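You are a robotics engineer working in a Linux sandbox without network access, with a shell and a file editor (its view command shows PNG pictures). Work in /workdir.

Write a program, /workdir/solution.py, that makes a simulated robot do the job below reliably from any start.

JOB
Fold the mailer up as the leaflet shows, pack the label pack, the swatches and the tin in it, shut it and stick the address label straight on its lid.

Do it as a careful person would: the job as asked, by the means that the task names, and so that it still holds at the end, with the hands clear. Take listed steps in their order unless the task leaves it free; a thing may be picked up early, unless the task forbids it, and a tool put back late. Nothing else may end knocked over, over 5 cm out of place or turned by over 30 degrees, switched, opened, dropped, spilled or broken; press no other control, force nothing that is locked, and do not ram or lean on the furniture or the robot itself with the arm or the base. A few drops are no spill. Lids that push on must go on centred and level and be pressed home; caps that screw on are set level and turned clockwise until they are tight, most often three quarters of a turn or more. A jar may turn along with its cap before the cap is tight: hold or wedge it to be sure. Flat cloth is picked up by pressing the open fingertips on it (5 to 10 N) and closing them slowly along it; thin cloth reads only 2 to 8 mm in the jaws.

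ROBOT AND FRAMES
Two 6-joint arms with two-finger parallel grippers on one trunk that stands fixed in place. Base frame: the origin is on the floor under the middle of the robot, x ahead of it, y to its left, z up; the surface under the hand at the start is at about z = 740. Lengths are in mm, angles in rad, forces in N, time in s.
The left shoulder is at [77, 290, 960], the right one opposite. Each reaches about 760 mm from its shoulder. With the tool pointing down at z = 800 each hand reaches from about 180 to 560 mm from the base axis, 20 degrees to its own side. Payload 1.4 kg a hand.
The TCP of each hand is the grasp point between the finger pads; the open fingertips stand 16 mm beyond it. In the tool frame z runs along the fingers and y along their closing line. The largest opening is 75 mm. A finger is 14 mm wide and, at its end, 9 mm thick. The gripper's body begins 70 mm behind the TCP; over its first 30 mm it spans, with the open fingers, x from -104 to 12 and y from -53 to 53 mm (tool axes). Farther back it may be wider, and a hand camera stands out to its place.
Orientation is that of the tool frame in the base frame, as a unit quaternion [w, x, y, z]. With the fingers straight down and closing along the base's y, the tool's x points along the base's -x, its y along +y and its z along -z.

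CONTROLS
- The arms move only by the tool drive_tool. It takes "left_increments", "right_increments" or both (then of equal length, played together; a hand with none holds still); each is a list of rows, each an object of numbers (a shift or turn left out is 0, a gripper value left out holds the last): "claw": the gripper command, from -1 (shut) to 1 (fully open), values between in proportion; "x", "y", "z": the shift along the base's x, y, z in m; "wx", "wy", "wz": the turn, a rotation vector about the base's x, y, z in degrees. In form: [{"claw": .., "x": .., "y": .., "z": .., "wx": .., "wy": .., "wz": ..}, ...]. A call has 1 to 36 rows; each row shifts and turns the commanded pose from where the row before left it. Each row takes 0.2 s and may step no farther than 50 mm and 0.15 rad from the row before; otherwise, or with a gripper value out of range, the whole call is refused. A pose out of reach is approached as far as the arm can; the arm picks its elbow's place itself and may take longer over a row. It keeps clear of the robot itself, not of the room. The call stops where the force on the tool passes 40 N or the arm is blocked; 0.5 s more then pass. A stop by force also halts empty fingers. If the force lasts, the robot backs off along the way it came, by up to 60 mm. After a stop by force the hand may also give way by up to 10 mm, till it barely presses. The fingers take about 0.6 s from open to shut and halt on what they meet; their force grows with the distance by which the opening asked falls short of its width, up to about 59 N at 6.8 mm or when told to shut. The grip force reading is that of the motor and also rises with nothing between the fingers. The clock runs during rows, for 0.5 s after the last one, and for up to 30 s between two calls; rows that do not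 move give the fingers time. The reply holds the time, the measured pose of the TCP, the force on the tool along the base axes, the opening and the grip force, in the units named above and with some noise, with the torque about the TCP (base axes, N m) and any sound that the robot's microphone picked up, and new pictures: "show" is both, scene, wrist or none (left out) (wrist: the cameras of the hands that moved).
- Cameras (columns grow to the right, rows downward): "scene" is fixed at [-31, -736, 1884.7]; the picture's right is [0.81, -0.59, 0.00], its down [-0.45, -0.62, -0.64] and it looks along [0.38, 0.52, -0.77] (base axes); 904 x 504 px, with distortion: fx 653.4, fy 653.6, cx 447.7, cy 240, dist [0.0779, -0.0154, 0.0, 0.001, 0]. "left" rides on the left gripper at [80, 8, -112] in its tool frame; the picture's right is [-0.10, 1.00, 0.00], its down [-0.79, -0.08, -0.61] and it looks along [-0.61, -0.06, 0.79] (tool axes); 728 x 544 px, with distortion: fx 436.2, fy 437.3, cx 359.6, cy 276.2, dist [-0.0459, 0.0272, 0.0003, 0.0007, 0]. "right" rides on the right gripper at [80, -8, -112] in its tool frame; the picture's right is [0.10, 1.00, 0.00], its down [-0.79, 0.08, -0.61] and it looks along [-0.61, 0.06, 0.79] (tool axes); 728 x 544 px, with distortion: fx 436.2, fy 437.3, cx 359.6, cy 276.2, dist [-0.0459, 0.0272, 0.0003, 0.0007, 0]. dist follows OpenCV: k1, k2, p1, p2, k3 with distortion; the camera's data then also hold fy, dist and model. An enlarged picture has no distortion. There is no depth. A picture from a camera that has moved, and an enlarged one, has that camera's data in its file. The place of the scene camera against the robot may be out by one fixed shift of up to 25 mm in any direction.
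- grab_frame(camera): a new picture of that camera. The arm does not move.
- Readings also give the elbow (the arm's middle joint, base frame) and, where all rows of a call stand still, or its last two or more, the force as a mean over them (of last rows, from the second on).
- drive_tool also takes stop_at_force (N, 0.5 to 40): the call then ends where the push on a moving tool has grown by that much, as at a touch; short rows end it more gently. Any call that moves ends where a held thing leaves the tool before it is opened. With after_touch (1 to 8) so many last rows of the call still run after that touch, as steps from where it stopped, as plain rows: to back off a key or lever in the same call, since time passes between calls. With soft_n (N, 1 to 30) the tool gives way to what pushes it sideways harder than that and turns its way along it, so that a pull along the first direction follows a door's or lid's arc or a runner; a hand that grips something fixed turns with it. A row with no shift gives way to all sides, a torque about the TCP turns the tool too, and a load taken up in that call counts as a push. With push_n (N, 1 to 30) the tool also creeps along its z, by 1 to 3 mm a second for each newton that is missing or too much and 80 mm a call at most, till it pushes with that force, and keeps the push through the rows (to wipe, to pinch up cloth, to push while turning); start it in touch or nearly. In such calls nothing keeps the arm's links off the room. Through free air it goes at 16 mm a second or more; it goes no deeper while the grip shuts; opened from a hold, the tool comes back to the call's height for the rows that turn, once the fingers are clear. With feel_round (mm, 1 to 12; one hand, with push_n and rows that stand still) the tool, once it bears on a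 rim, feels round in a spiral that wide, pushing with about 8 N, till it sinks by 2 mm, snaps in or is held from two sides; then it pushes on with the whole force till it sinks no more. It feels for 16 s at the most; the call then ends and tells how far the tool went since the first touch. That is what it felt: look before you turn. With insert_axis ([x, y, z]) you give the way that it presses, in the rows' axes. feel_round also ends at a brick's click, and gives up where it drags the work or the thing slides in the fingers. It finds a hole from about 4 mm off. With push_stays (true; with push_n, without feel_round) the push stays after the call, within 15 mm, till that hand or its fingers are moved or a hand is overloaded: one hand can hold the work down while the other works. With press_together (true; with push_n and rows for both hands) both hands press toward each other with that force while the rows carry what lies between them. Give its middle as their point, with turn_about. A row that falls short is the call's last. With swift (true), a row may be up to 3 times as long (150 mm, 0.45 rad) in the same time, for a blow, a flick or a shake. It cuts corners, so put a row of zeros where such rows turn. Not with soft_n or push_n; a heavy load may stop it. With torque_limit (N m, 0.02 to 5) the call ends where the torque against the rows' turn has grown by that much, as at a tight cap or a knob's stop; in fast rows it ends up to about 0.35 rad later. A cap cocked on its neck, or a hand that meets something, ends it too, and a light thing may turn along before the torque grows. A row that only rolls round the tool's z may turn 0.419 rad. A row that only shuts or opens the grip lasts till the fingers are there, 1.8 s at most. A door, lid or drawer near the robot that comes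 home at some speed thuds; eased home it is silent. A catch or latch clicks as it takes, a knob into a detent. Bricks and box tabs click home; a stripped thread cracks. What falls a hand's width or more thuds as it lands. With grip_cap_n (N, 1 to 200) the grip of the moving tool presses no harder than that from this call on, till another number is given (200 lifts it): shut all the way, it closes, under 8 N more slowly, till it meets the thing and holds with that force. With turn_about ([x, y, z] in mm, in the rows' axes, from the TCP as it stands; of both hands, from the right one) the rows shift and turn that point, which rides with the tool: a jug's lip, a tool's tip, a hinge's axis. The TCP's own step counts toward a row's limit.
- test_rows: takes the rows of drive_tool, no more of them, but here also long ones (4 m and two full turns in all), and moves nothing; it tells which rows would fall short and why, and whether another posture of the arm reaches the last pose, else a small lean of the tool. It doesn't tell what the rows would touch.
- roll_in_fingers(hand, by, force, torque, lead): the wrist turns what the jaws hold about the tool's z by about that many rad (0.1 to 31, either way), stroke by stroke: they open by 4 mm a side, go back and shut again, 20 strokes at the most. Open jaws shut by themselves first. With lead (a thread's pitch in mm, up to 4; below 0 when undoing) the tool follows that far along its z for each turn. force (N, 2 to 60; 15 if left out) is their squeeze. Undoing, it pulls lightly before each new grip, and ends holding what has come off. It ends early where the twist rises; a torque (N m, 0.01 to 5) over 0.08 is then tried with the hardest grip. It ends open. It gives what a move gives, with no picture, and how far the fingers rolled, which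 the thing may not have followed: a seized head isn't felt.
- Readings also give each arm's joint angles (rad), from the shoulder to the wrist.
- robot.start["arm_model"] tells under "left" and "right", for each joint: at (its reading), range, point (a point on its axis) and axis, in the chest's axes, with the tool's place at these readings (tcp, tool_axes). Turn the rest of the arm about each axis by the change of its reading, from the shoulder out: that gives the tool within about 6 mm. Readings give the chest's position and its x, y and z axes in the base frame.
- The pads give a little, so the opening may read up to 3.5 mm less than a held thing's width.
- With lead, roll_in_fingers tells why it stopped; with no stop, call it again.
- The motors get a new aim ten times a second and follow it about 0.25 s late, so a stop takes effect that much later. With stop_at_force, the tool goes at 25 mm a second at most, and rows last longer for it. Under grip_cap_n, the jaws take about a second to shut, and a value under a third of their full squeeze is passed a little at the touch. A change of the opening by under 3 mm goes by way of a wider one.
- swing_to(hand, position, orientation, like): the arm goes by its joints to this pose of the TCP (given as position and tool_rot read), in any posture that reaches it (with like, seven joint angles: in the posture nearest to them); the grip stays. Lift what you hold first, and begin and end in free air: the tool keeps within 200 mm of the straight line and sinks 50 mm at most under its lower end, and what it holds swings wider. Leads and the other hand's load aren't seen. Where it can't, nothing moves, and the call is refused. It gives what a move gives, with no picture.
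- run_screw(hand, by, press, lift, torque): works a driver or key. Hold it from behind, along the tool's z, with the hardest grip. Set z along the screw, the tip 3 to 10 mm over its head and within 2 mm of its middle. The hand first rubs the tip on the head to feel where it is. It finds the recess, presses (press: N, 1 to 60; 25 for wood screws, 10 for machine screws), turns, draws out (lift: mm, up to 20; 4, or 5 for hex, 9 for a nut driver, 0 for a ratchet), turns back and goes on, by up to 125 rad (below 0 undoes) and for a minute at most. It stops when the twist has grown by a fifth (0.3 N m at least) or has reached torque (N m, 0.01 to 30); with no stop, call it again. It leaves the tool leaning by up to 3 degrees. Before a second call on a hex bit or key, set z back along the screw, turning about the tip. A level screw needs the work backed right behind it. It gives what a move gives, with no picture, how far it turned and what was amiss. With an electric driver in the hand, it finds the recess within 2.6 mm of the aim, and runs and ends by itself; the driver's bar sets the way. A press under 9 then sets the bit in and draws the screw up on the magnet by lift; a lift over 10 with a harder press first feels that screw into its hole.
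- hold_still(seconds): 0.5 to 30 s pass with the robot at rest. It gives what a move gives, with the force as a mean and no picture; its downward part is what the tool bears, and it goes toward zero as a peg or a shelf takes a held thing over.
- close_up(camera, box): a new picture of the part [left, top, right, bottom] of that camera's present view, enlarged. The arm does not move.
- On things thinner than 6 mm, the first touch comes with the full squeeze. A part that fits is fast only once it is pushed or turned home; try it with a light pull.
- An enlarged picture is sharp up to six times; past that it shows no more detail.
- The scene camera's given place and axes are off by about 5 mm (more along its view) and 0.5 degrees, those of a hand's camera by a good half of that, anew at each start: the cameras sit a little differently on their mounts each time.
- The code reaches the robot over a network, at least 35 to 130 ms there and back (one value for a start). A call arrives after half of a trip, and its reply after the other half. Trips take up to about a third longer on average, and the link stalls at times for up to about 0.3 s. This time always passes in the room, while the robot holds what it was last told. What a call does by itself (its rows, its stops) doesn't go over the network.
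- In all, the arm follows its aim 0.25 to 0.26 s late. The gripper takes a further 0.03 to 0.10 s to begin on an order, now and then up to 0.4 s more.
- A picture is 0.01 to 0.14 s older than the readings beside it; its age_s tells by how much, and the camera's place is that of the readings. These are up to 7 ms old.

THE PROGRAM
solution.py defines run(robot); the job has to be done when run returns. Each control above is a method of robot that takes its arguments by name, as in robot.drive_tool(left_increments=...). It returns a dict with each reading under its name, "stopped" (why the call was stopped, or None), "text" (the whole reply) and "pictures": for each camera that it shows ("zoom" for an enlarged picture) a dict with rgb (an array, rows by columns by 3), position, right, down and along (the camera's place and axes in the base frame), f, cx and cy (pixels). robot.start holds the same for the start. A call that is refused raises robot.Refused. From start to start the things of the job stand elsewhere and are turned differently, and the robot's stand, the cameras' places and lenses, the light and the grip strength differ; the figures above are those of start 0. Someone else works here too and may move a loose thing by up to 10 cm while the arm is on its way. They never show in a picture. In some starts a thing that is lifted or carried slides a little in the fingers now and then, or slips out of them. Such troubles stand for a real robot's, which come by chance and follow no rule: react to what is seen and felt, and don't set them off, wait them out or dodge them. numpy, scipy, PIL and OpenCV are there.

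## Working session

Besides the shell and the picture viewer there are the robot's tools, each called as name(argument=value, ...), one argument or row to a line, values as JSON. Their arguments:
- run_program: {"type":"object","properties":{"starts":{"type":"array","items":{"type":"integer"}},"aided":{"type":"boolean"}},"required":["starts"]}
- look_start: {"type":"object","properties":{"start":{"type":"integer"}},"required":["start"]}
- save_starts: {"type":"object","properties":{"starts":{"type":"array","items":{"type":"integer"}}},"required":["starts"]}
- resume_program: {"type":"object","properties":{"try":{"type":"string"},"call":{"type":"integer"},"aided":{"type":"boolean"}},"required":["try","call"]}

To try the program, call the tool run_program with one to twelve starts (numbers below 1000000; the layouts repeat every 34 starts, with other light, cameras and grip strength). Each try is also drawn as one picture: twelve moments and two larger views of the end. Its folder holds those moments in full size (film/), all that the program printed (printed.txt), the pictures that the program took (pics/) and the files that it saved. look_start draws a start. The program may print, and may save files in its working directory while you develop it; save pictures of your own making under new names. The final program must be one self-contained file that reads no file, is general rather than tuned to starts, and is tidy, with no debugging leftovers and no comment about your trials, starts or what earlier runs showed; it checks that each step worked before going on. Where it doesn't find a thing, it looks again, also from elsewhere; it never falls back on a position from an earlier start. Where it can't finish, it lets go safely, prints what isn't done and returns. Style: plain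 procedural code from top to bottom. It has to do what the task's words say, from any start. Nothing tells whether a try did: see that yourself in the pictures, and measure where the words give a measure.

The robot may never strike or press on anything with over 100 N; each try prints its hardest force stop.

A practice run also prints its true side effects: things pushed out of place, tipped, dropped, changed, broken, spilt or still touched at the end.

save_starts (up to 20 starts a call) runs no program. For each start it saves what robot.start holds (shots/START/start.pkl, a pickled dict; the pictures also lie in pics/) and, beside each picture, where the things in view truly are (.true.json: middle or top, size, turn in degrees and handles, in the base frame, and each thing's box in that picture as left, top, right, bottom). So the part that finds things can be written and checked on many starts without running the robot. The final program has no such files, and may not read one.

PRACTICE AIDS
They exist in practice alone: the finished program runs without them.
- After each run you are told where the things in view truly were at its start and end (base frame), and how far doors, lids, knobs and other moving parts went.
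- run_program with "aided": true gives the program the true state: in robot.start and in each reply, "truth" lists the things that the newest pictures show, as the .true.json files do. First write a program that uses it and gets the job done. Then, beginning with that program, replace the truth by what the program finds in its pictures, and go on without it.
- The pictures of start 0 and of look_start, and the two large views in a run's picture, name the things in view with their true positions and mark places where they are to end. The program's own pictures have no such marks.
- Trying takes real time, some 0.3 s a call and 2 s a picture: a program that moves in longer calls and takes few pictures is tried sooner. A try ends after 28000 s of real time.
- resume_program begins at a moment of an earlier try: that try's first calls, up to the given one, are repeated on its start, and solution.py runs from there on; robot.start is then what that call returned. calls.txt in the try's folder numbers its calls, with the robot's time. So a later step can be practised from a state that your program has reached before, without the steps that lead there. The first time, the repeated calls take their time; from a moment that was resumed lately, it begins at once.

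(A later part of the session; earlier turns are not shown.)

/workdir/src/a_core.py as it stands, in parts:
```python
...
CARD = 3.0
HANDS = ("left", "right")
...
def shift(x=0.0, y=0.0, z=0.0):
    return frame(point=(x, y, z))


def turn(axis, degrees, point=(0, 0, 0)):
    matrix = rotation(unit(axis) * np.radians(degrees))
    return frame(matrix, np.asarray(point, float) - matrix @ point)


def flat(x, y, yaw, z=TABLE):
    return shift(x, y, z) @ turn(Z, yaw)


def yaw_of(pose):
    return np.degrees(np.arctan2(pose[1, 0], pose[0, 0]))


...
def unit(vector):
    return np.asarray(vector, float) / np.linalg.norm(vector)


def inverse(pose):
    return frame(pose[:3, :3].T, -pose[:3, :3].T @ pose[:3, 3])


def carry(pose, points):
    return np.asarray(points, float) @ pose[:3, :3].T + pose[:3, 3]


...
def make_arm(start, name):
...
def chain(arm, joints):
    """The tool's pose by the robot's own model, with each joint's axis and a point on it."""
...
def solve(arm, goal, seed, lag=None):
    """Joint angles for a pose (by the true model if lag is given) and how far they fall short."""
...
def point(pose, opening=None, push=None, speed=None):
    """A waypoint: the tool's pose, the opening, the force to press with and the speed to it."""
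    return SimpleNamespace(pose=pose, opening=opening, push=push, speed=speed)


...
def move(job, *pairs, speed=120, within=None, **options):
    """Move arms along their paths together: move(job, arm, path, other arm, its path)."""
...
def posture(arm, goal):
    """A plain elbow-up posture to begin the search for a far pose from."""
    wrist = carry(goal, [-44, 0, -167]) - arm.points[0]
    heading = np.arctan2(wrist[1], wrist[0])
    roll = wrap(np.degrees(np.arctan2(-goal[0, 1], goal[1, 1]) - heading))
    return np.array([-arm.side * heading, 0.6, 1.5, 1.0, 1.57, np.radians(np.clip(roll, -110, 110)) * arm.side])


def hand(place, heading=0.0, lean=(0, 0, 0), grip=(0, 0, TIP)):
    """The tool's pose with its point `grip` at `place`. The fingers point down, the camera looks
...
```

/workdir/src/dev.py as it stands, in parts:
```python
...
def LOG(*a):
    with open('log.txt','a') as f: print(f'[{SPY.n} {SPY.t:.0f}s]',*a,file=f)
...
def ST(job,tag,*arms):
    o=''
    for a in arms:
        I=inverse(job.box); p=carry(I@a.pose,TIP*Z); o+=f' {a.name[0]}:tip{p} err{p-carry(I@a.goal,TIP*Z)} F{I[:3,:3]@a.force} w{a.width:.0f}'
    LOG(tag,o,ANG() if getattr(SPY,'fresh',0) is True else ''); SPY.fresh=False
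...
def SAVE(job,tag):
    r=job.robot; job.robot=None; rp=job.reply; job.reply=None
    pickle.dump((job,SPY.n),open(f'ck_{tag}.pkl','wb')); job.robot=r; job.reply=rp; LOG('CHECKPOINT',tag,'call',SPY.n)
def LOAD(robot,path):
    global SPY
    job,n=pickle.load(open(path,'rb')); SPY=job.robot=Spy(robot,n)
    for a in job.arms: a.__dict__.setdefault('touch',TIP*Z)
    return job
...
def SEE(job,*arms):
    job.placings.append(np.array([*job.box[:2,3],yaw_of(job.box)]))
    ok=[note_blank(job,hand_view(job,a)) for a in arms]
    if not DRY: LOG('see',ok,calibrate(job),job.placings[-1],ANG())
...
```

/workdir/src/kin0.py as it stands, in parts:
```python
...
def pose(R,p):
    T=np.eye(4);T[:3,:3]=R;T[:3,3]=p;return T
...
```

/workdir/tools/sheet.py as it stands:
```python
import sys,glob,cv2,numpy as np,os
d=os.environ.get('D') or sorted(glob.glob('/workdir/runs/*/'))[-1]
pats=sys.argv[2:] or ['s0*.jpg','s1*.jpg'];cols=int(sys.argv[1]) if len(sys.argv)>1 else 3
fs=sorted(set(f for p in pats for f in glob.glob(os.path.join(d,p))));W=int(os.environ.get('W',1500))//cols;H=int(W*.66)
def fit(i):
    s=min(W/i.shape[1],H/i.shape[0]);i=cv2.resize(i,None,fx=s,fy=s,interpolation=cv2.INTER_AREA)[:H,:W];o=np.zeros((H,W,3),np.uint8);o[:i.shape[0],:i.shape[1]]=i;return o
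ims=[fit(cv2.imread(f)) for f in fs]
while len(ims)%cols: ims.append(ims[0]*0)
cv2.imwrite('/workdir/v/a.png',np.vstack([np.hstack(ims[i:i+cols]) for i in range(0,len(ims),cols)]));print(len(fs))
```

```bash
cd /workdir; cat $(./last)log.txt; W=1350 python3 tools/sheet.py 4
```

```text
[32 60s] down  l:tip[-69.6 -91.1   1.8] err[ 0.4 -2.5  0.3] F[-0.5  1.4 13. ] w75  box=[362, -96, 741],-94,t0
[33 66s] pre  l:tip[-69.7 -92.6   1.3] err[ 0.3 -4.  -0.2] F[ 1.2  0.6 14.9] w64 
[33 66s] 3.6 time: 65.9|left_position: [270.9, -26.9, 760.2]|left_tool_rot: [0.022, 0.751, 0.66, 0.011]|left_wrist_force: [0.5, -1.2, 14.9]|left_mean force: [-0.06, -0.42, 14.09]|left_moment: [-0.05, 0.17, 0.05]|l
[35 67s] 4  l:tip[-69.7 -93.1   2.6] err[ 0.3 -4.5 -1.6] F[-0.5 -3.1 20. ] w64 F=5 box=[360, -95, 742],-94,t0
[35 67s] 3.3 [ -70. -125.    4.] [-69.3 -61.2   1.1]
[37 68s] 7  l:tip[-69.6 -92.7   4.1] err[ 0.4 -4.3 -2.1] F[ 0.6 -2.7 21. ] w64 F=8 box=[360, -95, 741],-94,t0
[37 68s] 3.7 [ -70.  -124.5    7. ] [-69.2 -61.    1.1]
[39 70s] 10  l:tip[-69.1 -86.4   5. ] err[ 0.9  1.8 -3.1] F[ 0.4  0.3 19.1] w46  box=[359, -95, 742],-94,t0
[39 70s] 0.1 [ -69.5 -109.4    8.3] [-68.8 -63.5   1.7]
[41 70s] 13  l:tip[-69.2 -86.1   5.8] err[ 0.8  1.9 -4.3] F[-1.5 -0.5 20. ] w46  box=[359, -95, 742],-94,t0
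[41 70s] 0.0 [ -69.5 -108.8    9.9] [-68.8 -63.3   1.7]
[43 71s] 16  l:tip[-69.2 -85.6   7.4] err[ 0.8  2.  -4.6] F[-0.7 -1.4 19.4] w46  box=[359, -95, 742],-94,t0
[43 71s] 0.0 [ -69.6 -108.1   12.7] [-68.9 -63.    2.2]
[45 72s] 20  l:tip[-68.9 -84.4   9.3] err[ 1.1  2.4 -5.3] F[-0.9 -1.8 19.4] w46  box=[359, -95, 742],-94,t0
[45 72s] 0.0 [ -69.2 -106.5   16.2] [-68.7 -62.4   2.3]
[47 73s] 25  l:tip[-69.  -83.2  11.5] err[ 1.   2.4 -6.1] F[-2.1 -1.5 18.8] w46  box=[359, -95, 742],-94,t0
[47 73s] 0.1 [ -69.3 -104.7   20.3] [-68.8 -61.8   2.8]
[49 75s] rel  l:tip[-64.  -86.4  45.9] err[ 6.  -0.7 -1.7] F[-0.1 -0.5 -0.4] w75  box=[359, -95, 742],-94,t0
[51 78s] down  l:tip[-69.6 -90.6   1.9] err[ 0.4 -2.   0.4] F[ 1.1  2.1 12.5] w75 
[52 84s] pre  l:tip[-70.2 -92.8   1.1] err[-0.2 -4.2 -0.4] F[ 0.7 -0.7 13.8] w62 
[52 84s] 6.4 time: 83.8|left_position: [267.5, -25.3, 760.0]|left_tool_rot: [0.021, 0.741, 0.671, 0.012]|left_wrist_force: [-0.7, -0.7, 13.8]|left_mean force: [-0.11, -0.26, 12.92]|left_moment: [-0.08, 0.05, -0.02
[54 85s] 10  l:tip[-69.8 -92.9   6.1] err[ 0.2 -4.6 -1.8] F[-0.3 -3.1 20.2] w61 F=11 box=[357, -95, 741],-94,t0
[54 85s] 4.3 [ -69.4 -123.2   10.6] [-70.2 -62.6   1.6]
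[56 86s] 13  l:tip[-69.9 -93.    8. ] err[ 0.1 -5.  -1.8] F[-0.9 -2.2 19.5] w60 F=14 box=[357, -95, 741],-94,t0
[56 86s] 5.2 [ -69.6 -122.4   13.9] [-70.3 -63.5   2.1]
[58 88s] 16  l:tip[-70.1 -92.2   9.3] err[-0.1 -4.6 -2.4] F[-0.5 -2.3 21.1] w60 F=17 box=[357, -95, 741],-94,t0
[58 88s] 5.3 [ -69.7 -121.2   16.7] [-70.5 -63.1   1.9]
[60 89s] 20  l:tip[-70.5 -87.   10.3] err[-0.5 -0.1 -3.9] F[-0.9 -1.1 18.8] w48 F=1 box=[357, -95, 742],-94,t0
[60 89s] 0.1 [ -70.7 -109.5   17.7] [-70.3 -64.4   2.9]
[62 90s] 25  l:tip[-70.4 -85.3  12.2] err[-0.4  0.5 -4.9] F[-0.3 -1.2 18.9] w45 F=1 box=[356, -95, 742],-94,t0
[62 90s] 0.1 [ -70.7 -106.    21.1] [-70.1 -64.6   3.3]
[64 92s] rel  l:tip[-64.7 -87.6  46.3] err[ 5.3 -1.8 -0.8] F[ 0.3  0.3 -0.9] w75 F=1 box=[356, -95, 742],-94,t0
14
```

```bash
cd /workdir
cat > src/b_card.py <<'E'
# ---------------------------------------------------------------- the mailer

def mirrored(half):
    return half + [(-x, y) for x, y in half[::-1]]


def make_panels():
    """Each panel's parent, the way it points when flat, its crease's distance and its outline.
    The mailer's x runs along its long side and its y toward the lid."""
    panels = {
        "base": (None, Y, 0, mirrored([(98.3, -59), (98.3, 59)])),
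        "front": ("base", -Y, 59, mirrored([(0.1, -110.8), (5, -112.2), (9, -116.2), (11, -121.6),
                                            (95, -121.6), (95, -59)])),
        "back": ("base", Y, 59, mirrored([(95, 59), (95, 122)])),
        "lid": ("back", Y, 122, mirrored([(87.3, 122), (87.3, 236.4)])),
        "tuck": ("lid", Y, 236.4, mirrored([(82.2, 236.4), (82.2, 271.3), (80.5, 278.3), (75.5, 286.3),
                                            (68, 290.8), (60, 292.6)]))}
    ear = [(95, 62.2), (145.4, 62.2), (149.3, 66), (149.3, 103.7), (124.6, 117.5), (95, 119.8)]
    wing = [(87.3, 124.6), (95, 125.6), (104, 129.6), (114, 136.7), (122, 146.2), (132, 159.3),
            (140.4, 172.6), (140.4, 210.6), (87.3, 229.4)]
    inner = [(168.1, -55.8), (228.2, -53), (228.2, -42), (231, -40), (231, -22), (228.2, -20)]
    for side in (-1, 1):
        for name, parent, crease, outline in (
                ("front ear", "front", 95, [(x, -y) for x, y in ear[::-1]]),
                ("back ear", "back", 95, ear),
                ("wing", "lid", 87.3, wing),
                ("outer", "base", 98.3, [(98.3, -59), (103, -60.2), (161.3, -60.2), (161.3, 60.2),
                                         (103, 60.2), (98.3, 59)]),
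                ("top", ("outer", side), 161.3, [(161.3, -56), (168.1, -55.8), (168.1, 55.8), (161.3, 56)]),
                ("inner", ("top", side), 168.1, inner + [(x, -y) for x, y in inner[::-1]])):
            panels[name, side] = (parent, side * X, crease, [(side * x, y) for x, y in outline[::side]])
    return {name: SimpleNamespace(parent=parent, out=out, crease=crease, outline=np.array(outline, float))
            for name, (parent, out, crease, outline) in panels.items()}


PANELS = make_panels()


def panel_pose(name, angles):
    """How a panel has moved from where it lay in the flat blank, for these angles of the creases."""
    panel = PANELS[name]
    if panel.parent is None:
        return np.eye(4)
    fold = turn(np.cross(panel.out, Z), angles.get(name, 0), panel.out * panel.crease + Z * CARD / 2)
    return panel_pose(panel.parent, angles) @ fold


E
cat > tools/geo2.py <<'E'
"""Offline geometry: import * ; arms L,R from start 7 model; clear(), view()."""
import sys,pickle,numpy as np,glob,itertools
from scipy.spatial import cKDTree
exec(''.join(open(f).read() for f in sorted(glob.glob('/workdir/src/[ab]_*.py'))))
np.set_printoptions(suppress=True,linewidth=200,precision=1)
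st=pickle.load(open('/workdir/shots/7/start.pkl','rb')); L,R=[make_arm(st,h) for h in HANDS]; ARM={-1:L,1:R}
def _fill(o,step=4):
    g=np.mgrid[o[:,0].min():o[:,0].max()+.1:step,o[:,1].min():o[:,1].max()+.1:step].reshape(2,-1).T
    p=[q for q in g if cv2.pointPolygonTest(o.astype(np.float32),tuple(map(float,q)),False)>=0]
    for a,b in zip(o,np.roll(o,-1,0)): p+=list(np.linspace(a,b,int(np.linalg.norm(a-b)/step)+2))
    return np.c_[np.array(p),np.full(len(p),1.5)]
FILL={n:_fill(p.outline) for n,p in PANELS.items()}
def card(B,ang,names=None): return {n:carry(B@panel_pose(n,ang),FILL[n]) for n in (names or PANELS)}
def blocks(w):
    f=[(7,16,6.5),(-7,16,6.5),(7,-12,8.5),(-32,-12,8.5),(7,-35,15),(-52,-35,15)];r=[(7,-35,15),(-52,-35,15),(7,-64,23),(-104,-55,23),(-104,-64,23)]
    return [np.array([(x,s*(w/2+t),z) for x,z,k in p for t in(0,k)]) for s in(-1,1) for p in(f,r)]+[np.array([(x,y,z) for x in(-104,10) for y in(-47,47) for z in(-60,-90)])]
_C={}
def tool_cloud(w):
    if w not in _C:
        P=np.vstack([np.linspace(b[i],b[j],9) for b in blocks(w) for i in range(len(b)) for j in range(i)]);_C[w]=np.unique(np.round(P),axis=0)
    return _C[w]
def cloud(a,q,w):
    T,ax,pt=chain(a,q);c=tool_cloud(w);P=[np.c_[carry(T,c),np.zeros(len(c))]]
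    def cap(p,q,r): P.append(np.c_[np.linspace(p,q,10),np.full(10,r)])
    cap(carry(T,[-44,0,-110]),carry(T,[-44,0,-175]),30);cap(carry(T,[0,0,-120]),carry(T,[80,0,-120]),8);cap(carry(T,[82,0,-120]),carry(T,[83,0,-120]),20)
    wc=carry(T,[-44,0,-167]);o=unit(np.cross(ax[3],unit(pt[3]-wc)));o*=np.sign(o@(pt[4]-wc))
    cap(wc,wc+o*62,35);cap(wc,pt[3],38);cap(pt[3],pt[2]+Z*40,40);cap(pt[2],pt[1],42)
    return np.vstack(P)
def ik(a,T):
    best=None
    for k in(0,1.8,-1.8):
        s=posture(a,T); 
        if k: s[5]=k
        q,e=solve(a,T,s); mg=np.minimum(q-a.limits[:,0],a.limits[:,1]-q);mg[2]-=0.35
        r=(q,mg.min() if e<1 else -e,int(mg.argmin())+1)
        if best is None or r[1]>best[1]: best=r
        if e<1: break
    return best
def body(a,q,w,skip=25):
    C=cloud(a,q,w);T=chain(a,q)[0];return C[(C[:,:3]-T[:3,3])@T[:3,2]<16-skip]
def gap(C,pts): return (cKDTree(pts).query(C[:,:3])[0]-C[:,3]).min()
def gap2(A,B): A,B=A[::-1][:70].tolist()+A[::4].tolist(),B[::-1][:70].tolist()+B[::4].tolist();A,B=np.array(A),np.array(B);return (np.linalg.norm(A[:,None,:3]-B[None,:,:3],axis=2)-A[:,None,3]-B[None,:,3]).min()
def floor(C): return (C[:,2]-C[:,3]).min()-740
def plate(C): C=C[:-12];return (np.hypot(np.maximum(C[:,0]-140,0),np.maximum(C[:,2]-905,0))-C[:,3]).min()
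def report(a,T,w,B=None,ang=None,skip=25):
    q,m,j=ik(a,T);C=body(a,q,w,skip);o=f'lim {m:.2f}(j{j}) floor {floor(C):.0f} plate {plate(C):.0f}'
    if B is not None:
        d=sorted((round(gap(C,p)),str(n)) for n,p in card(B,ang).items());o+=' '+' '.join(f'{n}:{g}' for g,n in d[:3])
    return o
def view(rows,B,fn='/workdir/v/a.png',S=0.75,N=400):
    out=[]
    for hands,ang in rows:
        I=inverse(B);ims=[]
        for ax,sg,c in(((0,1),(1,-1),(.5,.55)),((1,2),(1,-1),(.5,.95)),((0,2),(1,-1),(.5,.95))):
            im=np.full((N,N,3),255,np.uint8);px=lambda P:(P[:,list(ax)]*sg*S+np.array(c)*N).astype(np.int32)
            for n,p in PANELS.items(): cv2.polylines(im,[px(carry(panel_pose(n,ang),np.c_[p.outline,np.full(len(p.outline),1.5)]))],True,(0,140,220),1,cv2.LINE_AA)
            for a,T,w in hands:
                q=ik(a,T)[0];col=(200,0,0) if a is L else (0,130,0)
                for b in blocks(w): cv2.polylines(im,[cv2.convexHull(px(carry(I@chain(a,q)[0],b)))],True,col,1,cv2.LINE_AA)
                C=cloud(a,q,w)[-70:][::3]
                for p,r in zip(px(carry(I,C[:,:3])),C[:,3]): cv2.circle(im,tuple(map(int,p)),int(r*S),col,1)
            ims.append(im)
        out.append(np.vstack(ims))
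    cv2.imwrite(fn,np.hstack(out))
E
cat > /tmp/t.py <<'E'
exec(open('/workdir/tools/geo2.py').read())
B=flat(330,0,-90)
sweep=np.vstack([p for a in(70,85,100,112,125) for l in(0,25) for p in card(B,{'back':a,'lid':l,'tuck':10},['back','lid','tuck',('wing',1),('back ear',1)]).values()])
tree=cKDTree(sweep);res=[]
for ld in range(-90,31,30):
  for l in(20,35,50):
    for hd in range(30,300,30):
        T=B@hand((85,-45,6),hd,l*np.array([np.cos(np.radians(ld)),np.sin(np.radians(ld)),0]))
        q,m,j=ik(R,T)
        if m<0.1: continue
        C=body(R,q,0);res.append((round((tree.query(C[:,:3])[0]-C[:,3]).min()),ld,l,hd,round(m,2),round(floor(C)),round(plate(C))))
for r in sorted(res)[::-1][:15]: print(r)
E
time python3 /tmp/t.py
```

```text
(19, -90, 50, 240, np.float64(0.16), -32, -40)
(8, -90, 50, 210, np.float64(0.22), -16, -38)
(6, -90, 50, 180, np.float64(0.24), 14, -37)
(2, 0, 50, 30, np.float64(0.21), -32, 83)
(1, 0, 50, 90, np.float64(0.28), 14, 42)
(1, 0, 50, 60, np.float64(0.27), -16, 53)
(1, 0, 35, 210, np.float64(0.12), 21, 52)
(1, 0, 35, 60, np.float64(0.3), 13, 53)
(1, 0, 35, 30, np.float64(0.22), 3, 83)
(1, -90, 35, 240, np.float64(0.19), 3, -32)
(0, 30, 50, 60, np.float64(0.71), -32, 118)
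(0, 30, 50, 30, np.float64(0.69), -28, 130)
(-1, 30, 50, 90, np.float64(0.69), -16, 101)
(-3, 30, 35, 60, np.float64(0.66), 3, 99)
(-3, 0, 50, 120, np.float64(0.25), 13, 53)
real	0m3.622s
user	0m3.507s
sys	0m0.160s
```

```bash
cd /workdir; cat > src/x5.py <<'E'
def drag(job,A,spot,heading,goal,N=4,mu=0.4,speed=80):
    g=hand((*spot,CARD),heading); B=job.box
    move(job,A,[point(shift(z=30)@B@g,75),point(shift(z=6)@B@g,speed=60),point(B@g,push=-N*Z,speed=30)],speed=200,grip_cap_n=200); ST(job,'press',A)
    a,b=B@g,goal@g; d=b[:3,3]-a[:3,3]; f=d/max(np.linalg.norm(d),20)*mu*N-N*Z
    move(job,A,[point(a,push=f),point(b,push=f),point(b,push=-N*Z)],speed=speed); ST(job,'dragged',A)
    job.box=A.pose@inverse(g); job.box=flat(*job.box[:2,3],yaw_of(job.box)); LOG('est',job.box[:2,3],yaw_of(job.box))
    move(job,A,[point(b),shift(z=70)@b])
    SEE(job,A)
def run(robot):
    job=LOAD(robot,'/workdir/runs/010_start7/ck_cal.pkl'); L,R=job.arms
    drag(job,R,(0,30),120,flat(380,-20,-50))
    drag(job,R,(0,30),120,flat(335,-30,-90))
    drag(job,R,(0,30),120,flat(335,-30,-90))
    move(job,R,hand((300,-330,900),20),speed=200)
    SAVE(job,'placed')
E
./mk x5.py; python3 tools/dry.py 7
```

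```text
[30 0s]    !! hands 264 table 8
[30 3s] press  r:tip[ 1.4 28.3 -6.1] err[ 1.4 -1.7 -9.1] F[0. 0. 0.] w75 
[31 3s]    !! hands 146 table 7
--
[34 9s] press  r:tip[-2.4 26.1 -9.2] err[ -2.4  -3.9 -12.2] F[0. 0. 0.] w75 
[35 9s]    !! hands 147 table 6
[42 21s] CHECKPOINT placed call 42
time 20.599999999999977
```

resume_program(
  try="runs/010_start7",
  call=29,
  aided=true,
)

```text
start 7: the program ran to its end; ended at 84 s after 13 calls; force stops 0; side effects: none; picture: runs/026_start7/film.png
truly, at the start (base frame, mm): mailer middle [362.0, -96.0, 741.0], turned -94.0 degrees; label pack middle [389.0, 230.0, 748.0], turned -74.0 degrees; mailer inside top [366.0, -96.0, 743.0], turned -94.0 degrees; address label middle [540.0, -438.0, 815.0], turned -63.0 degrees; mailer left front ear middle [282.0, 31.0, 741.0], turned to -0.0 degrees (shut 90.0, open 0.0); mailer right outer wall middle [353.0, -226.0, 741.0], turned to -0.0 degrees (shut 90.0, open 0.0); mailer right wall top middle [351.0, -260.0, 741.0], turned to 0.0 degrees (shut 90.0, open 0.0); mailer right front ear middle [265.0, -210.0, 741.0], turned to -0.0 degrees (shut 90.0, open 0.0); mailer left outer wall middle [372.0, 34.0, 741.0], turned to -0.0 degrees (shut 90.0, open 0.0); mailer right back ear middle [443.0, -223.0, 741.0], turned to 0.0 degrees (shut 90.0, open 0.0); mailer left wall top middle [374.0, 69.0, 741.0], turned to 0.0 degrees (shut 90.0, open 0.0); mailer right inner wall middle [348.0, -295.0, 741.0], turned to 0.0 degrees (shut 90.0, open 0.0); mailer left inner wall middle [377.0, 103.0, 741.0], turned to 0.0 degrees (shut 90.0, open 0.0); mailer front wall middle [272.0, -89.0, 741.0], turned to 0.0 degrees (shut 90.0, open 0.0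); mailer back wall middle [453.0, -102.0, 741.0], turned to -0.0 degrees (shut 90.0, open 0.0); mailer left back ear middle [460.0, 19.0, 741.0], turned to 0.0 degrees (shut 90.0, open 0.0)
truly, at the end (base frame, mm): mailer middle [331.0, -62.0, 741.0], turned -108.0 degrees; label pack middle [389.0, 230.0, 748.0], turned -74.0 degrees; mailer inside top [334.0, -63.0, 743.0], turned -108.0 degrees; swatches middle [363.0, 394.0, 748.0], turned -22.0 degrees; tin middle [265.0, -374.0, 748.0], turned 79.0 degrees; address label middle [540.0, -438.0, 815.0], turned -63.0 degrees; mailer right inner wall middle [270.0, -252.0, 742.0], turned to 0.0 degrees (shut 90.0, open 0.0); mailer right wall top middle [281.0, -219.0, 742.0], turned to 0.0 degrees (shut 90.0, open 0.0); mailer right outer wall middle [291.0, -186.0, 742.0], turned to 0.0 degrees (shut 90.0, open 0.0); mailer right back ear middle [379.0, -204.0, 742.0], turned to 0.0 degrees (shut 90.0, open 0.0); mailer right lid wing middle [469.0, -221.0, 742.0], turned to 0.2 degrees (shut 90.0, open 0.0); mailer right front ear middle [209.0, -150.0, 742.0], turned to 0.0 degrees (shut 90.0, open 0.0); mailer left inner wall middle [391.0, 128.0, 742.0], turned to 0.0 degrees (shut 90.0, open 0.0); mailer left wall top middle [380.0, 95.0, 742.0], turned to 0.0 degrees (shut 90.0, open 0.0); mailer left front ear middle [282.0, 81.0, 742.0], turned to 0.0 degrees (shut 90.0, open 0.0); label feeder middle [567.0, -424.0, 777.0], turned -63.0 degrees
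truly, parts that move: mailer left front ear turns from 90 (shut) to 0 (open) degrees: -0 at the start, -0 to -0 on the way, 0 at the end; mailer right outer wall turns from 90 (shut) to 0 (open) degrees: -0 at the start, -0 to -0 on the way, 0 at the end; mailer right wall top turns from 90 (shut) to 0 (open) degrees: 0 at the start, 0 to 0 on the way, 0 at the end; mailer right front ear turns from 90 (shut) to 0 (open) degrees: -0 at the start, -0 to -0 on the way, 0 at the end; mailer left outer wall turns from 90 (shut) to 0 (open) degrees: -0 at the start, -0 to -0 on the way, 0 at the end; mailer right back ear turns from 90 (shut) to 0 (open) degrees: 0 at the start, 0 to 0 on the way, 0 at the end; mailer left wall top turns from 90 (shut) to 0 (open) degrees: 0 at the start, 0 to 0 on the way, 0 at the end; mailer right inner wall turns from 90 (shut) to 0 (open) degrees: 0 at the start, 0 to 0 on the way, 0 at the end
```

```bash
cd /workdir; cat $(./last)log.txt
```

```text
[30 58s] press  r:tip[ 2.8 28.7  5.8] err[ 2.8 -1.3  2.8] F[ 0.8 -0.1  7.6] w75 
[31 62s] dragged  r:tip[-90.3  35.6   4.6] err[3.2 0.1 1.6] F[ 4.5 -2.9  4.3] w75 
[31 62s] est [379.9 -23.1] -50.093551659185536
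[33 64s] see [False] 1.9310576922614495 [379.9 -23.1 -50.1]  box=[350, -53, 741],-102,t0
[34 67s] press  r:tip[-2.5 28.5  4.9] err[-2.5 -1.5  1.9] F[-0.6  0.2  7.1] w75  box=[350, -53, 741],-102,t0
[35 71s] dragged  r:tip[-6.1 -9.   4.2] err[-1.8  6.8  1.2] F[0.3 3.9 4.9] w75 
[35 71s] est [339.1 -24.3] -89.77087169330302
[37 72s] see [False] 1.9310577785737326 [339.1 -24.3 -89.8]  box=[331, -62, 741],-108,t0
[38 76s] press  r:tip[-0.4 30.1  5. ] err[-0.4  0.1  2. ] F[1.4 1.6 8.4] w75  box=[331, -62, 741],-108,t0
[39 77s] dragged  r:tip[ 0.6 29.9  4. ] err[-5.2  4.1  1. ] F[-2.8  2.2  4.5] w75 
[39 77s] est [339.1 -24.3] -90.7530757421069
[41 79s] see [False] 1.9310578958569402 [339.1 -24.3 -90.8]  box=[331, -62, 741],-108,t0
[42 84s] CHECKPOINT placed call 42
```

```bash
cd /workdir && ls src tools && wc -l src/*
```

```text
src:
a_core.py
b_card.py
b_vis.py
dev.py
e1.py
e2.py
kin0.py
vis0.py
x1.py
x2.py
x3.py
x4.py
x5.py

tools:
a1.py
a2.py
a3.py
a4.py
a5.py
dry.py
geo.py
geo2.py
outline.py
overview.py
reach.py
sheet.py
  309 src/a_core.py
   47 src/b_card.py
  179 src/b_vis.py
   76 src/dev.py
   30 src/e1.py
   16 src/e2.py
   41 src/kin0.py
   48 src/vis0.py
   22 src/x1.py
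   16 src/x2.py
   12 src/x3.py
   17 src/x4.py
   15 src/x5.py
  828 total
```

```bash
cd /workdir && cat src/a_core.py
```

```text
from types import SimpleNamespace

import cv2
import numpy as np
from scipy.optimize import least_squares
from scipy.spatial.transform import Rotation

# Lengths are in mm and forces in N. Angles given by hand are in degrees.
TABLE = 740.0
CARD = 3.0
HANDS = ("left", "right")
X, Y, Z = np.eye(3)


class Trouble(Exception):
    """A step that cannot be finished."""


# ---------------------------------------------------------------- geometry

def rotation(vector):
    return cv2.Rodrigues(np.asarray(vector, float))[0]


def rotation_vector(matrix):
    return Rotation.from_matrix(matrix).as_rotvec()


def frame(matrix=np.eye(3), point=(0, 0, 0)):
    result = np.eye(4)
    result[:3, :3] = matrix
    result[:3, 3] = point
    return result


def shift(x=0.0, y=0.0, z=0.0):
    return frame(point=(x, y, z))


def turn(axis, degrees, point=(0, 0, 0)):
    matrix = rotation(unit(axis) * np.radians(degrees))
    return frame(matrix, np.asarray(point, float) - matrix @ point)


def flat(x, y, yaw, z=TABLE):
    return shift(x, y, z) @ turn(Z, yaw)


def yaw_of(pose):
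    return np.degrees(np.arctan2(pose[1, 0], pose[0, 0]))


def wrap(degrees):
    return (degrees + 180) % 360 - 180


def unit(vector):
    return np.asarray(vector, float) / np.linalg.norm(vector)


def inverse(pose):
    return frame(pose[:3, :3].T, -pose[:3, :3].T @ pose[:3, 3])


def carry(pose, points):
    return np.asarray(points, float) @ pose[:3, :3].T + pose[:3, 3]


def difference(goal, pose):
    return np.r_[goal[:3, 3] - pose[:3, 3], rotation_vector(goal[:3, :3] @ pose[:3, :3].T)]


def between(first, second, part):
    step = difference(second, first) * part
    return frame(rotation(step[3:]) @ first[:3, :3], first[:3, 3] + step[:3])


# ---------------------------------------------------------------- arms

JOINTS = [0, 1, 3, 4, 5, 6]
TIP = 16.0
STIFFNESS = np.array([80, 80, 80, 10, 10, 10.0])
PLAY = np.array([3.5, 2.0, 1.3, 3.0, 4.2, 4.0]) / 1000
FRICTION = np.array([[6, 25, 18, 20, 22, 26], [6, 20, 19, 19, 22, 26]]) / 1000
SAG = np.array([0, 0.6, 4.0, 4.5, 6.0, 0]) / 1000
ERROR_SPREAD = np.array([0.02, 0.02, 0.025, 0.035, 0.035, 0.06] + [0.008] * 3 + [4.0] * 3
                        + [0.005] * 3 + [3.0] * 3)


def make_arm(start, name):
    model = start["arm_model"][name]
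    chest = np.array([0, 0, round(start["chest position"][2])])
    axes = np.array(model["axis"])[JOINTS]
    arm = SimpleNamespace(
        name=name, side=1 if name == "left" else -1,
        zero=np.array(model["at"])[JOINTS], limits=np.array(model["range"])[JOINTS],
        points=np.array(model["point"])[JOINTS] + chest,
        axes=axes / np.linalg.norm(axes, axis=1)[:, None],
        tool=frame(Rotation.from_matrix(np.array(model["tool_axes"]).T).as_matrix(),
                   np.array(model["tcp"]) + chest),
        error=np.zeros(18), lag=np.zeros(6), friction=FRICTION.copy(), opening=75.0,
        push=np.zeros(3), touch=TIP * Z)
    arm.joints = arm.zero.copy()
    arm.lens = inverse(read_pose(start, name)) @ camera_pose(start["pictures"][name])
    return arm


def read_pose(reply, name):
    w, x, y, z = reply[name + "_tool_rot"]
    return frame(Rotation.from_quat([x, y, z, w]).as_matrix(), reply[name + "_position"])


def chain(arm, joints):
    """The tool's pose by the robot's own model, with each joint's axis and a point on it."""
    matrix, offset = np.eye(3), np.zeros(3)
    axes, points = np.empty((6, 3)), np.empty((6, 3))
    for i in range(6):
        axes[i], points[i] = matrix @ arm.axes[i], matrix @ arm.points[i] + offset
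        matrix = matrix @ rotation(arm.axes[i] * (joints[i] - arm.zero[i]))
        offset = points[i] - matrix @ arm.points[i]
    return frame(matrix, offset) @ arm.tool, axes, points


def jacobian(pose, axes, points):
    return np.vstack([np.cross(axes, pose[:3, 3] - points).T, axes.T])


def weight_torques(pose, axes, points):
    middles = np.array([points[0], (points[1] + points[2]) / 2, (points[2] + points[3]) / 2,
                        points[4], points[4], (2 * points[5] + pose[:3, 3]) / 3])
    weights = np.array([0, 1.3, 1.0, 0.8, 0, 0.8]) * 9.8e-3
    levers = (np.cumsum((middles * weights[:, None])[::-1], 0)[::-1]
              - points * np.cumsum(weights[::-1])[::-1, None])
    return axes[:, 1] * levers[:, 0] - axes[:, 0] * levers[:, 1]


def true_pose(arm, joints, lag, error=None):
    """Where the tool really is: the motors' angles with offsets, play and sag, on a leaning base."""
    error = arm.error if error is None else error
    bent = joints + error[:6] - PLAY * lag + SAG * weight_torques(*chain(arm, joints))
    lean = rotation(error[6:9])
    return frame(lean, arm.points[0] - lean @ arm.points[0] + error[9:12]) @ chain(arm, bent)[0]


def solve(arm, goal, seed, lag=None):
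    """Joint angles for a pose (by the true model if lag is given) and how far they fall short."""
    scale = np.array([1, 1, 1, 200, 200, 200.0])
    joints = np.array(seed, float)
    for _ in range(40):
        links = chain(arm, joints)
        miss = difference(goal, links[0] if lag is None else true_pose(arm, joints, lag)) * scale
        if np.abs(miss).max() < 0.05:
            break
        slope = jacobian(*links) * scale[:, None]
        step = np.linalg.solve(slope.T @ slope + 9 * np.eye(6), slope.T @ miss)
        joints = np.clip(joints + step * min(1, 0.4 / (np.abs(step).max() + 1e-9)), *arm.limits.T)
    return joints, np.linalg.norm(miss)


def take_readings(job, reply):
    job.reply = reply
    for arm in job.arms:
        if arm.name + "_position" in reply:
            before = arm.joints
            arm.joints = solve(arm, read_pose(reply, arm.name),
                               np.array(reply[arm.name + "_joint angles"])[JOINTS])[0]
            arm.moved = arm.joints - before
            arm.width = reply[arm.name + "_width"]
            arm.force = np.array(reply[arm.name + "_wrist_force"])
            arm.pose = true_pose(arm, arm.joints, arm.lag)


def take_over(job, arm):
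    """Set the arm's commanded pose to where it stands, so that the command is known."""
    pose = chain(arm, arm.joints)[0]
    x, y, z, w = Rotation.from_matrix(pose[:3, :3]).as_quat()
    arm.command, arm.aim, arm.lead = arm.joints.copy(), arm.joints.copy(), np.zeros(6)
    take_readings(job, job.robot.swing_to(hand=arm.name, position=pose[:3, 3].tolist(),
                                          orientation=[float(w), float(x), float(y), float(z)]))
    arm.goal = arm.pose


def point(pose, opening=None, push=None, speed=None):
    """A waypoint: the tool's pose, the opening, the force to press with and the speed to it."""
    return SimpleNamespace(pose=pose, opening=opening, push=push, speed=speed)


def plan_steps(arms, paths, speed):
    """Cut the arms' paths into rows of equal number: (pose, opening, push) for each."""
    states = [(arm.goal, arm.opening, arm.push) for arm in arms]
    steps = [[] for _ in arms]
    for stage in range(max(len(path) for path in paths)):
        goals, count = [], 1
        for (pose, opening, push), path in zip(states, paths):
            way = path[stage] if stage < len(path) else point(pose, push=push)
            way = way if isinstance(way, SimpleNamespace) else point(way)
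            goal = (way.pose, opening if way.opening is None else way.opening,
                    np.zeros(3) if way.push is None else np.asarray(way.push, float))
            gap = difference(goal[0], pose)
            length = max(np.linalg.norm(gap[:3]), 260 * np.linalg.norm(gap[3:]))
            count = max(count, int(np.ceil(length / (0.2 * (way.speed or speed)) - 0.05)))
            goals.append(goal)
        for rows, state, goal in zip(steps, states, goals):
            for part in np.arange(1, count + 1) / count:
                rows.append((between(state[0], goal[0], part), goal[1], state[2] + (goal[2] - state[2]) * part))
        states = goals
    return steps


def joint_commands(arm, steps):
    """Commands that lead each joint by its friction, and by the torque for the wanted push."""
    commands = []
    for pose, opening, push in steps:
        joints, short = solve(arm, pose, arm.aim, arm.lag)
        if short > 6:
            raise Trouble(f"the {arm.name} hand cannot reach {np.round(pose[:3, 3])}")
        arm.lag = np.clip(arm.lag + (joints - arm.aim) / 0.003, -1, 1)
        arm.aim = solve(arm, pose, joints, arm.lag)[0]
        arm.goal, arm.opening, arm.push = pose, opening, push
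        commands.append((arm.aim + lead_of(arm), opening))
    return commands


def lead_of(arm):
    pose, axes, points = chain(arm, arm.aim)
    torque = np.cross(axes, carry(pose, arm.touch) - points) @ arm.push / 1000
    return arm.lag * np.where(arm.lag > 0, arm.friction[1], arm.friction[0]) + torque / STIFFNESS


def send(job, arms, commands, **options):
    """Play joint commands as rows of drive_tool."""
    rows = [[] for _ in arms]
    for stage in zip(*commands):
        ends = [chain(arm, np.clip(joints, *arm.limits.T))[0] for arm, (joints, _) in zip(arms, stage)]
        starts = [chain(arm, arm.command)[0] for arm in arms]
        gaps = [difference(end, start) for end, start in zip(ends, starts)]
        count = int(np.ceil(max(1e-3, *(max(np.linalg.norm(g[:3]) / 49, np.linalg.norm(g[3:]) / 0.148)
                                        for g in gaps))))
        for arm, own, gap, (joints, opening) in zip(arms, rows, gaps, stage):
            values = np.r_[gap[:3] / 1000, np.degrees(gap[3:])] / count
            row = dict(zip(("x", "y", "z", "wx", "wy", "wz"), values.tolist()))
            own += [dict(row, claw=float(np.clip(opening / 37.5 - 1, -1, 1)))] * count
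            arm.command = np.clip(joints, *arm.limits.T)
    calls = int(np.ceil(len(rows[0]) / 36))
    size = int(np.ceil(len(rows[0]) / calls))
    for first in range(0, len(rows[0]), size):
        reply = job.robot.drive_tool(**{arm.name + "_increments": own[first:first + size]
                                        for arm, own in zip(arms, rows)}, **options)
        take_readings(job, reply)
        job.sounds += reply["text"].count("click")
        if reply["stopped"] or "out of reach" in reply["text"]:
            for arm in arms:
                take_over(job, arm)
            raise Trouble("the arm was stopped: " + (reply["stopped"] or "it could not go on"))


def move(job, *pairs, speed=120, within=None, **options):
    """Move arms along their paths together: move(job, arm, path, other arm, its path)."""
    arms = pairs[0::2]
    paths = [path if isinstance(path, list) else [path] for path in pairs[1::2]]
    steps = plan_steps(arms, paths, speed)
    send(job, arms, [joint_commands(arm, own) for arm, own in zip(arms, steps)], **options)
    for _ in range(4 if within else 0):
        off = [arm for arm in arms if not arm.push.any()
               and np.linalg.norm(carry(arm.goal, TIP * Z) - carry(arm.pose, TIP * Z)) > within]
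        if not off:
            break
        send(job, off, [[(trim(arm), arm.opening)] for arm in off])


def trim(arm):
    """A command that takes up what the joints still lack."""
    lack = arm.aim - arm.joints
    needed = np.abs(lack) > np.array([0.0012, 0.0012, 0.0015, 0.0025, 0.003, 0.006])
    onward = np.sign(lack) * arm.lag > 0.9
    band = np.where(lack > 0, arm.friction[1], arm.friction[0])
    command = np.where(onward, arm.command + lack, arm.aim + np.sign(lack) * band * 0.8)
    arm.lag = np.where(needed, np.sign(lack), arm.lag)
    arm.aim = solve(arm, arm.goal, arm.aim, arm.lag)[0]
    return np.where(needed, command, arm.command - 0.2 * (arm.command - arm.joints))


def swing(job, *pairs, speed=0.55):
    """Move arms by their joints through free air: swing(job, arm, pose, other arm, its pose)."""
    arms, goals = pairs[0::2], pairs[1::2]
    ends = [solve(arm, goal, posture(arm, goal), arm.lag)[0] for arm, goal in zip(arms, goals)]
    count = max(int(np.abs(end - arm.aim).max() / (0.2 * speed)) + 1 for arm, end in zip(arms, ends))
    paths = [[true_pose(arm, arm.aim + (end - arm.aim) * k / count, arm.lag) for k in range(1, count)] + [goal]
             for arm, end, goal in zip(arms, ends, goals)]
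    move(job, *(item for pair in zip(arms, paths) for item in pair), speed=400)


def posture(arm, goal):
    """A plain elbow-up posture to begin the search for a far pose from."""
    wrist = carry(goal, [-44, 0, -167]) - arm.points[0]
    heading = np.arctan2(wrist[1], wrist[0])
    roll = wrap(np.degrees(np.arctan2(-goal[0, 1], goal[1, 1]) - heading))
    return np.array([-arm.side * heading, 0.6, 1.5, 1.0, 1.57, np.radians(np.clip(roll, -110, 110)) * arm.side])


def hand(place, heading=0.0, lean=(0, 0, 0), grip=(0, 0, TIP)):
    """The tool's pose with its point `grip` at `place`. The fingers point down, the camera looks
    toward `heading`, and then the hand leans toward the direction of `lean` by its length in degrees."""
    pose = turn(Z, heading) @ frame(np.diag([-1.0, 1, -1]))
    if np.any(lean):
        pose = turn(np.cross(Z, lean), np.linalg.norm(lean)) @ pose
    return shift(*place) @ pose @ shift(*-np.asarray(grip, float))
```

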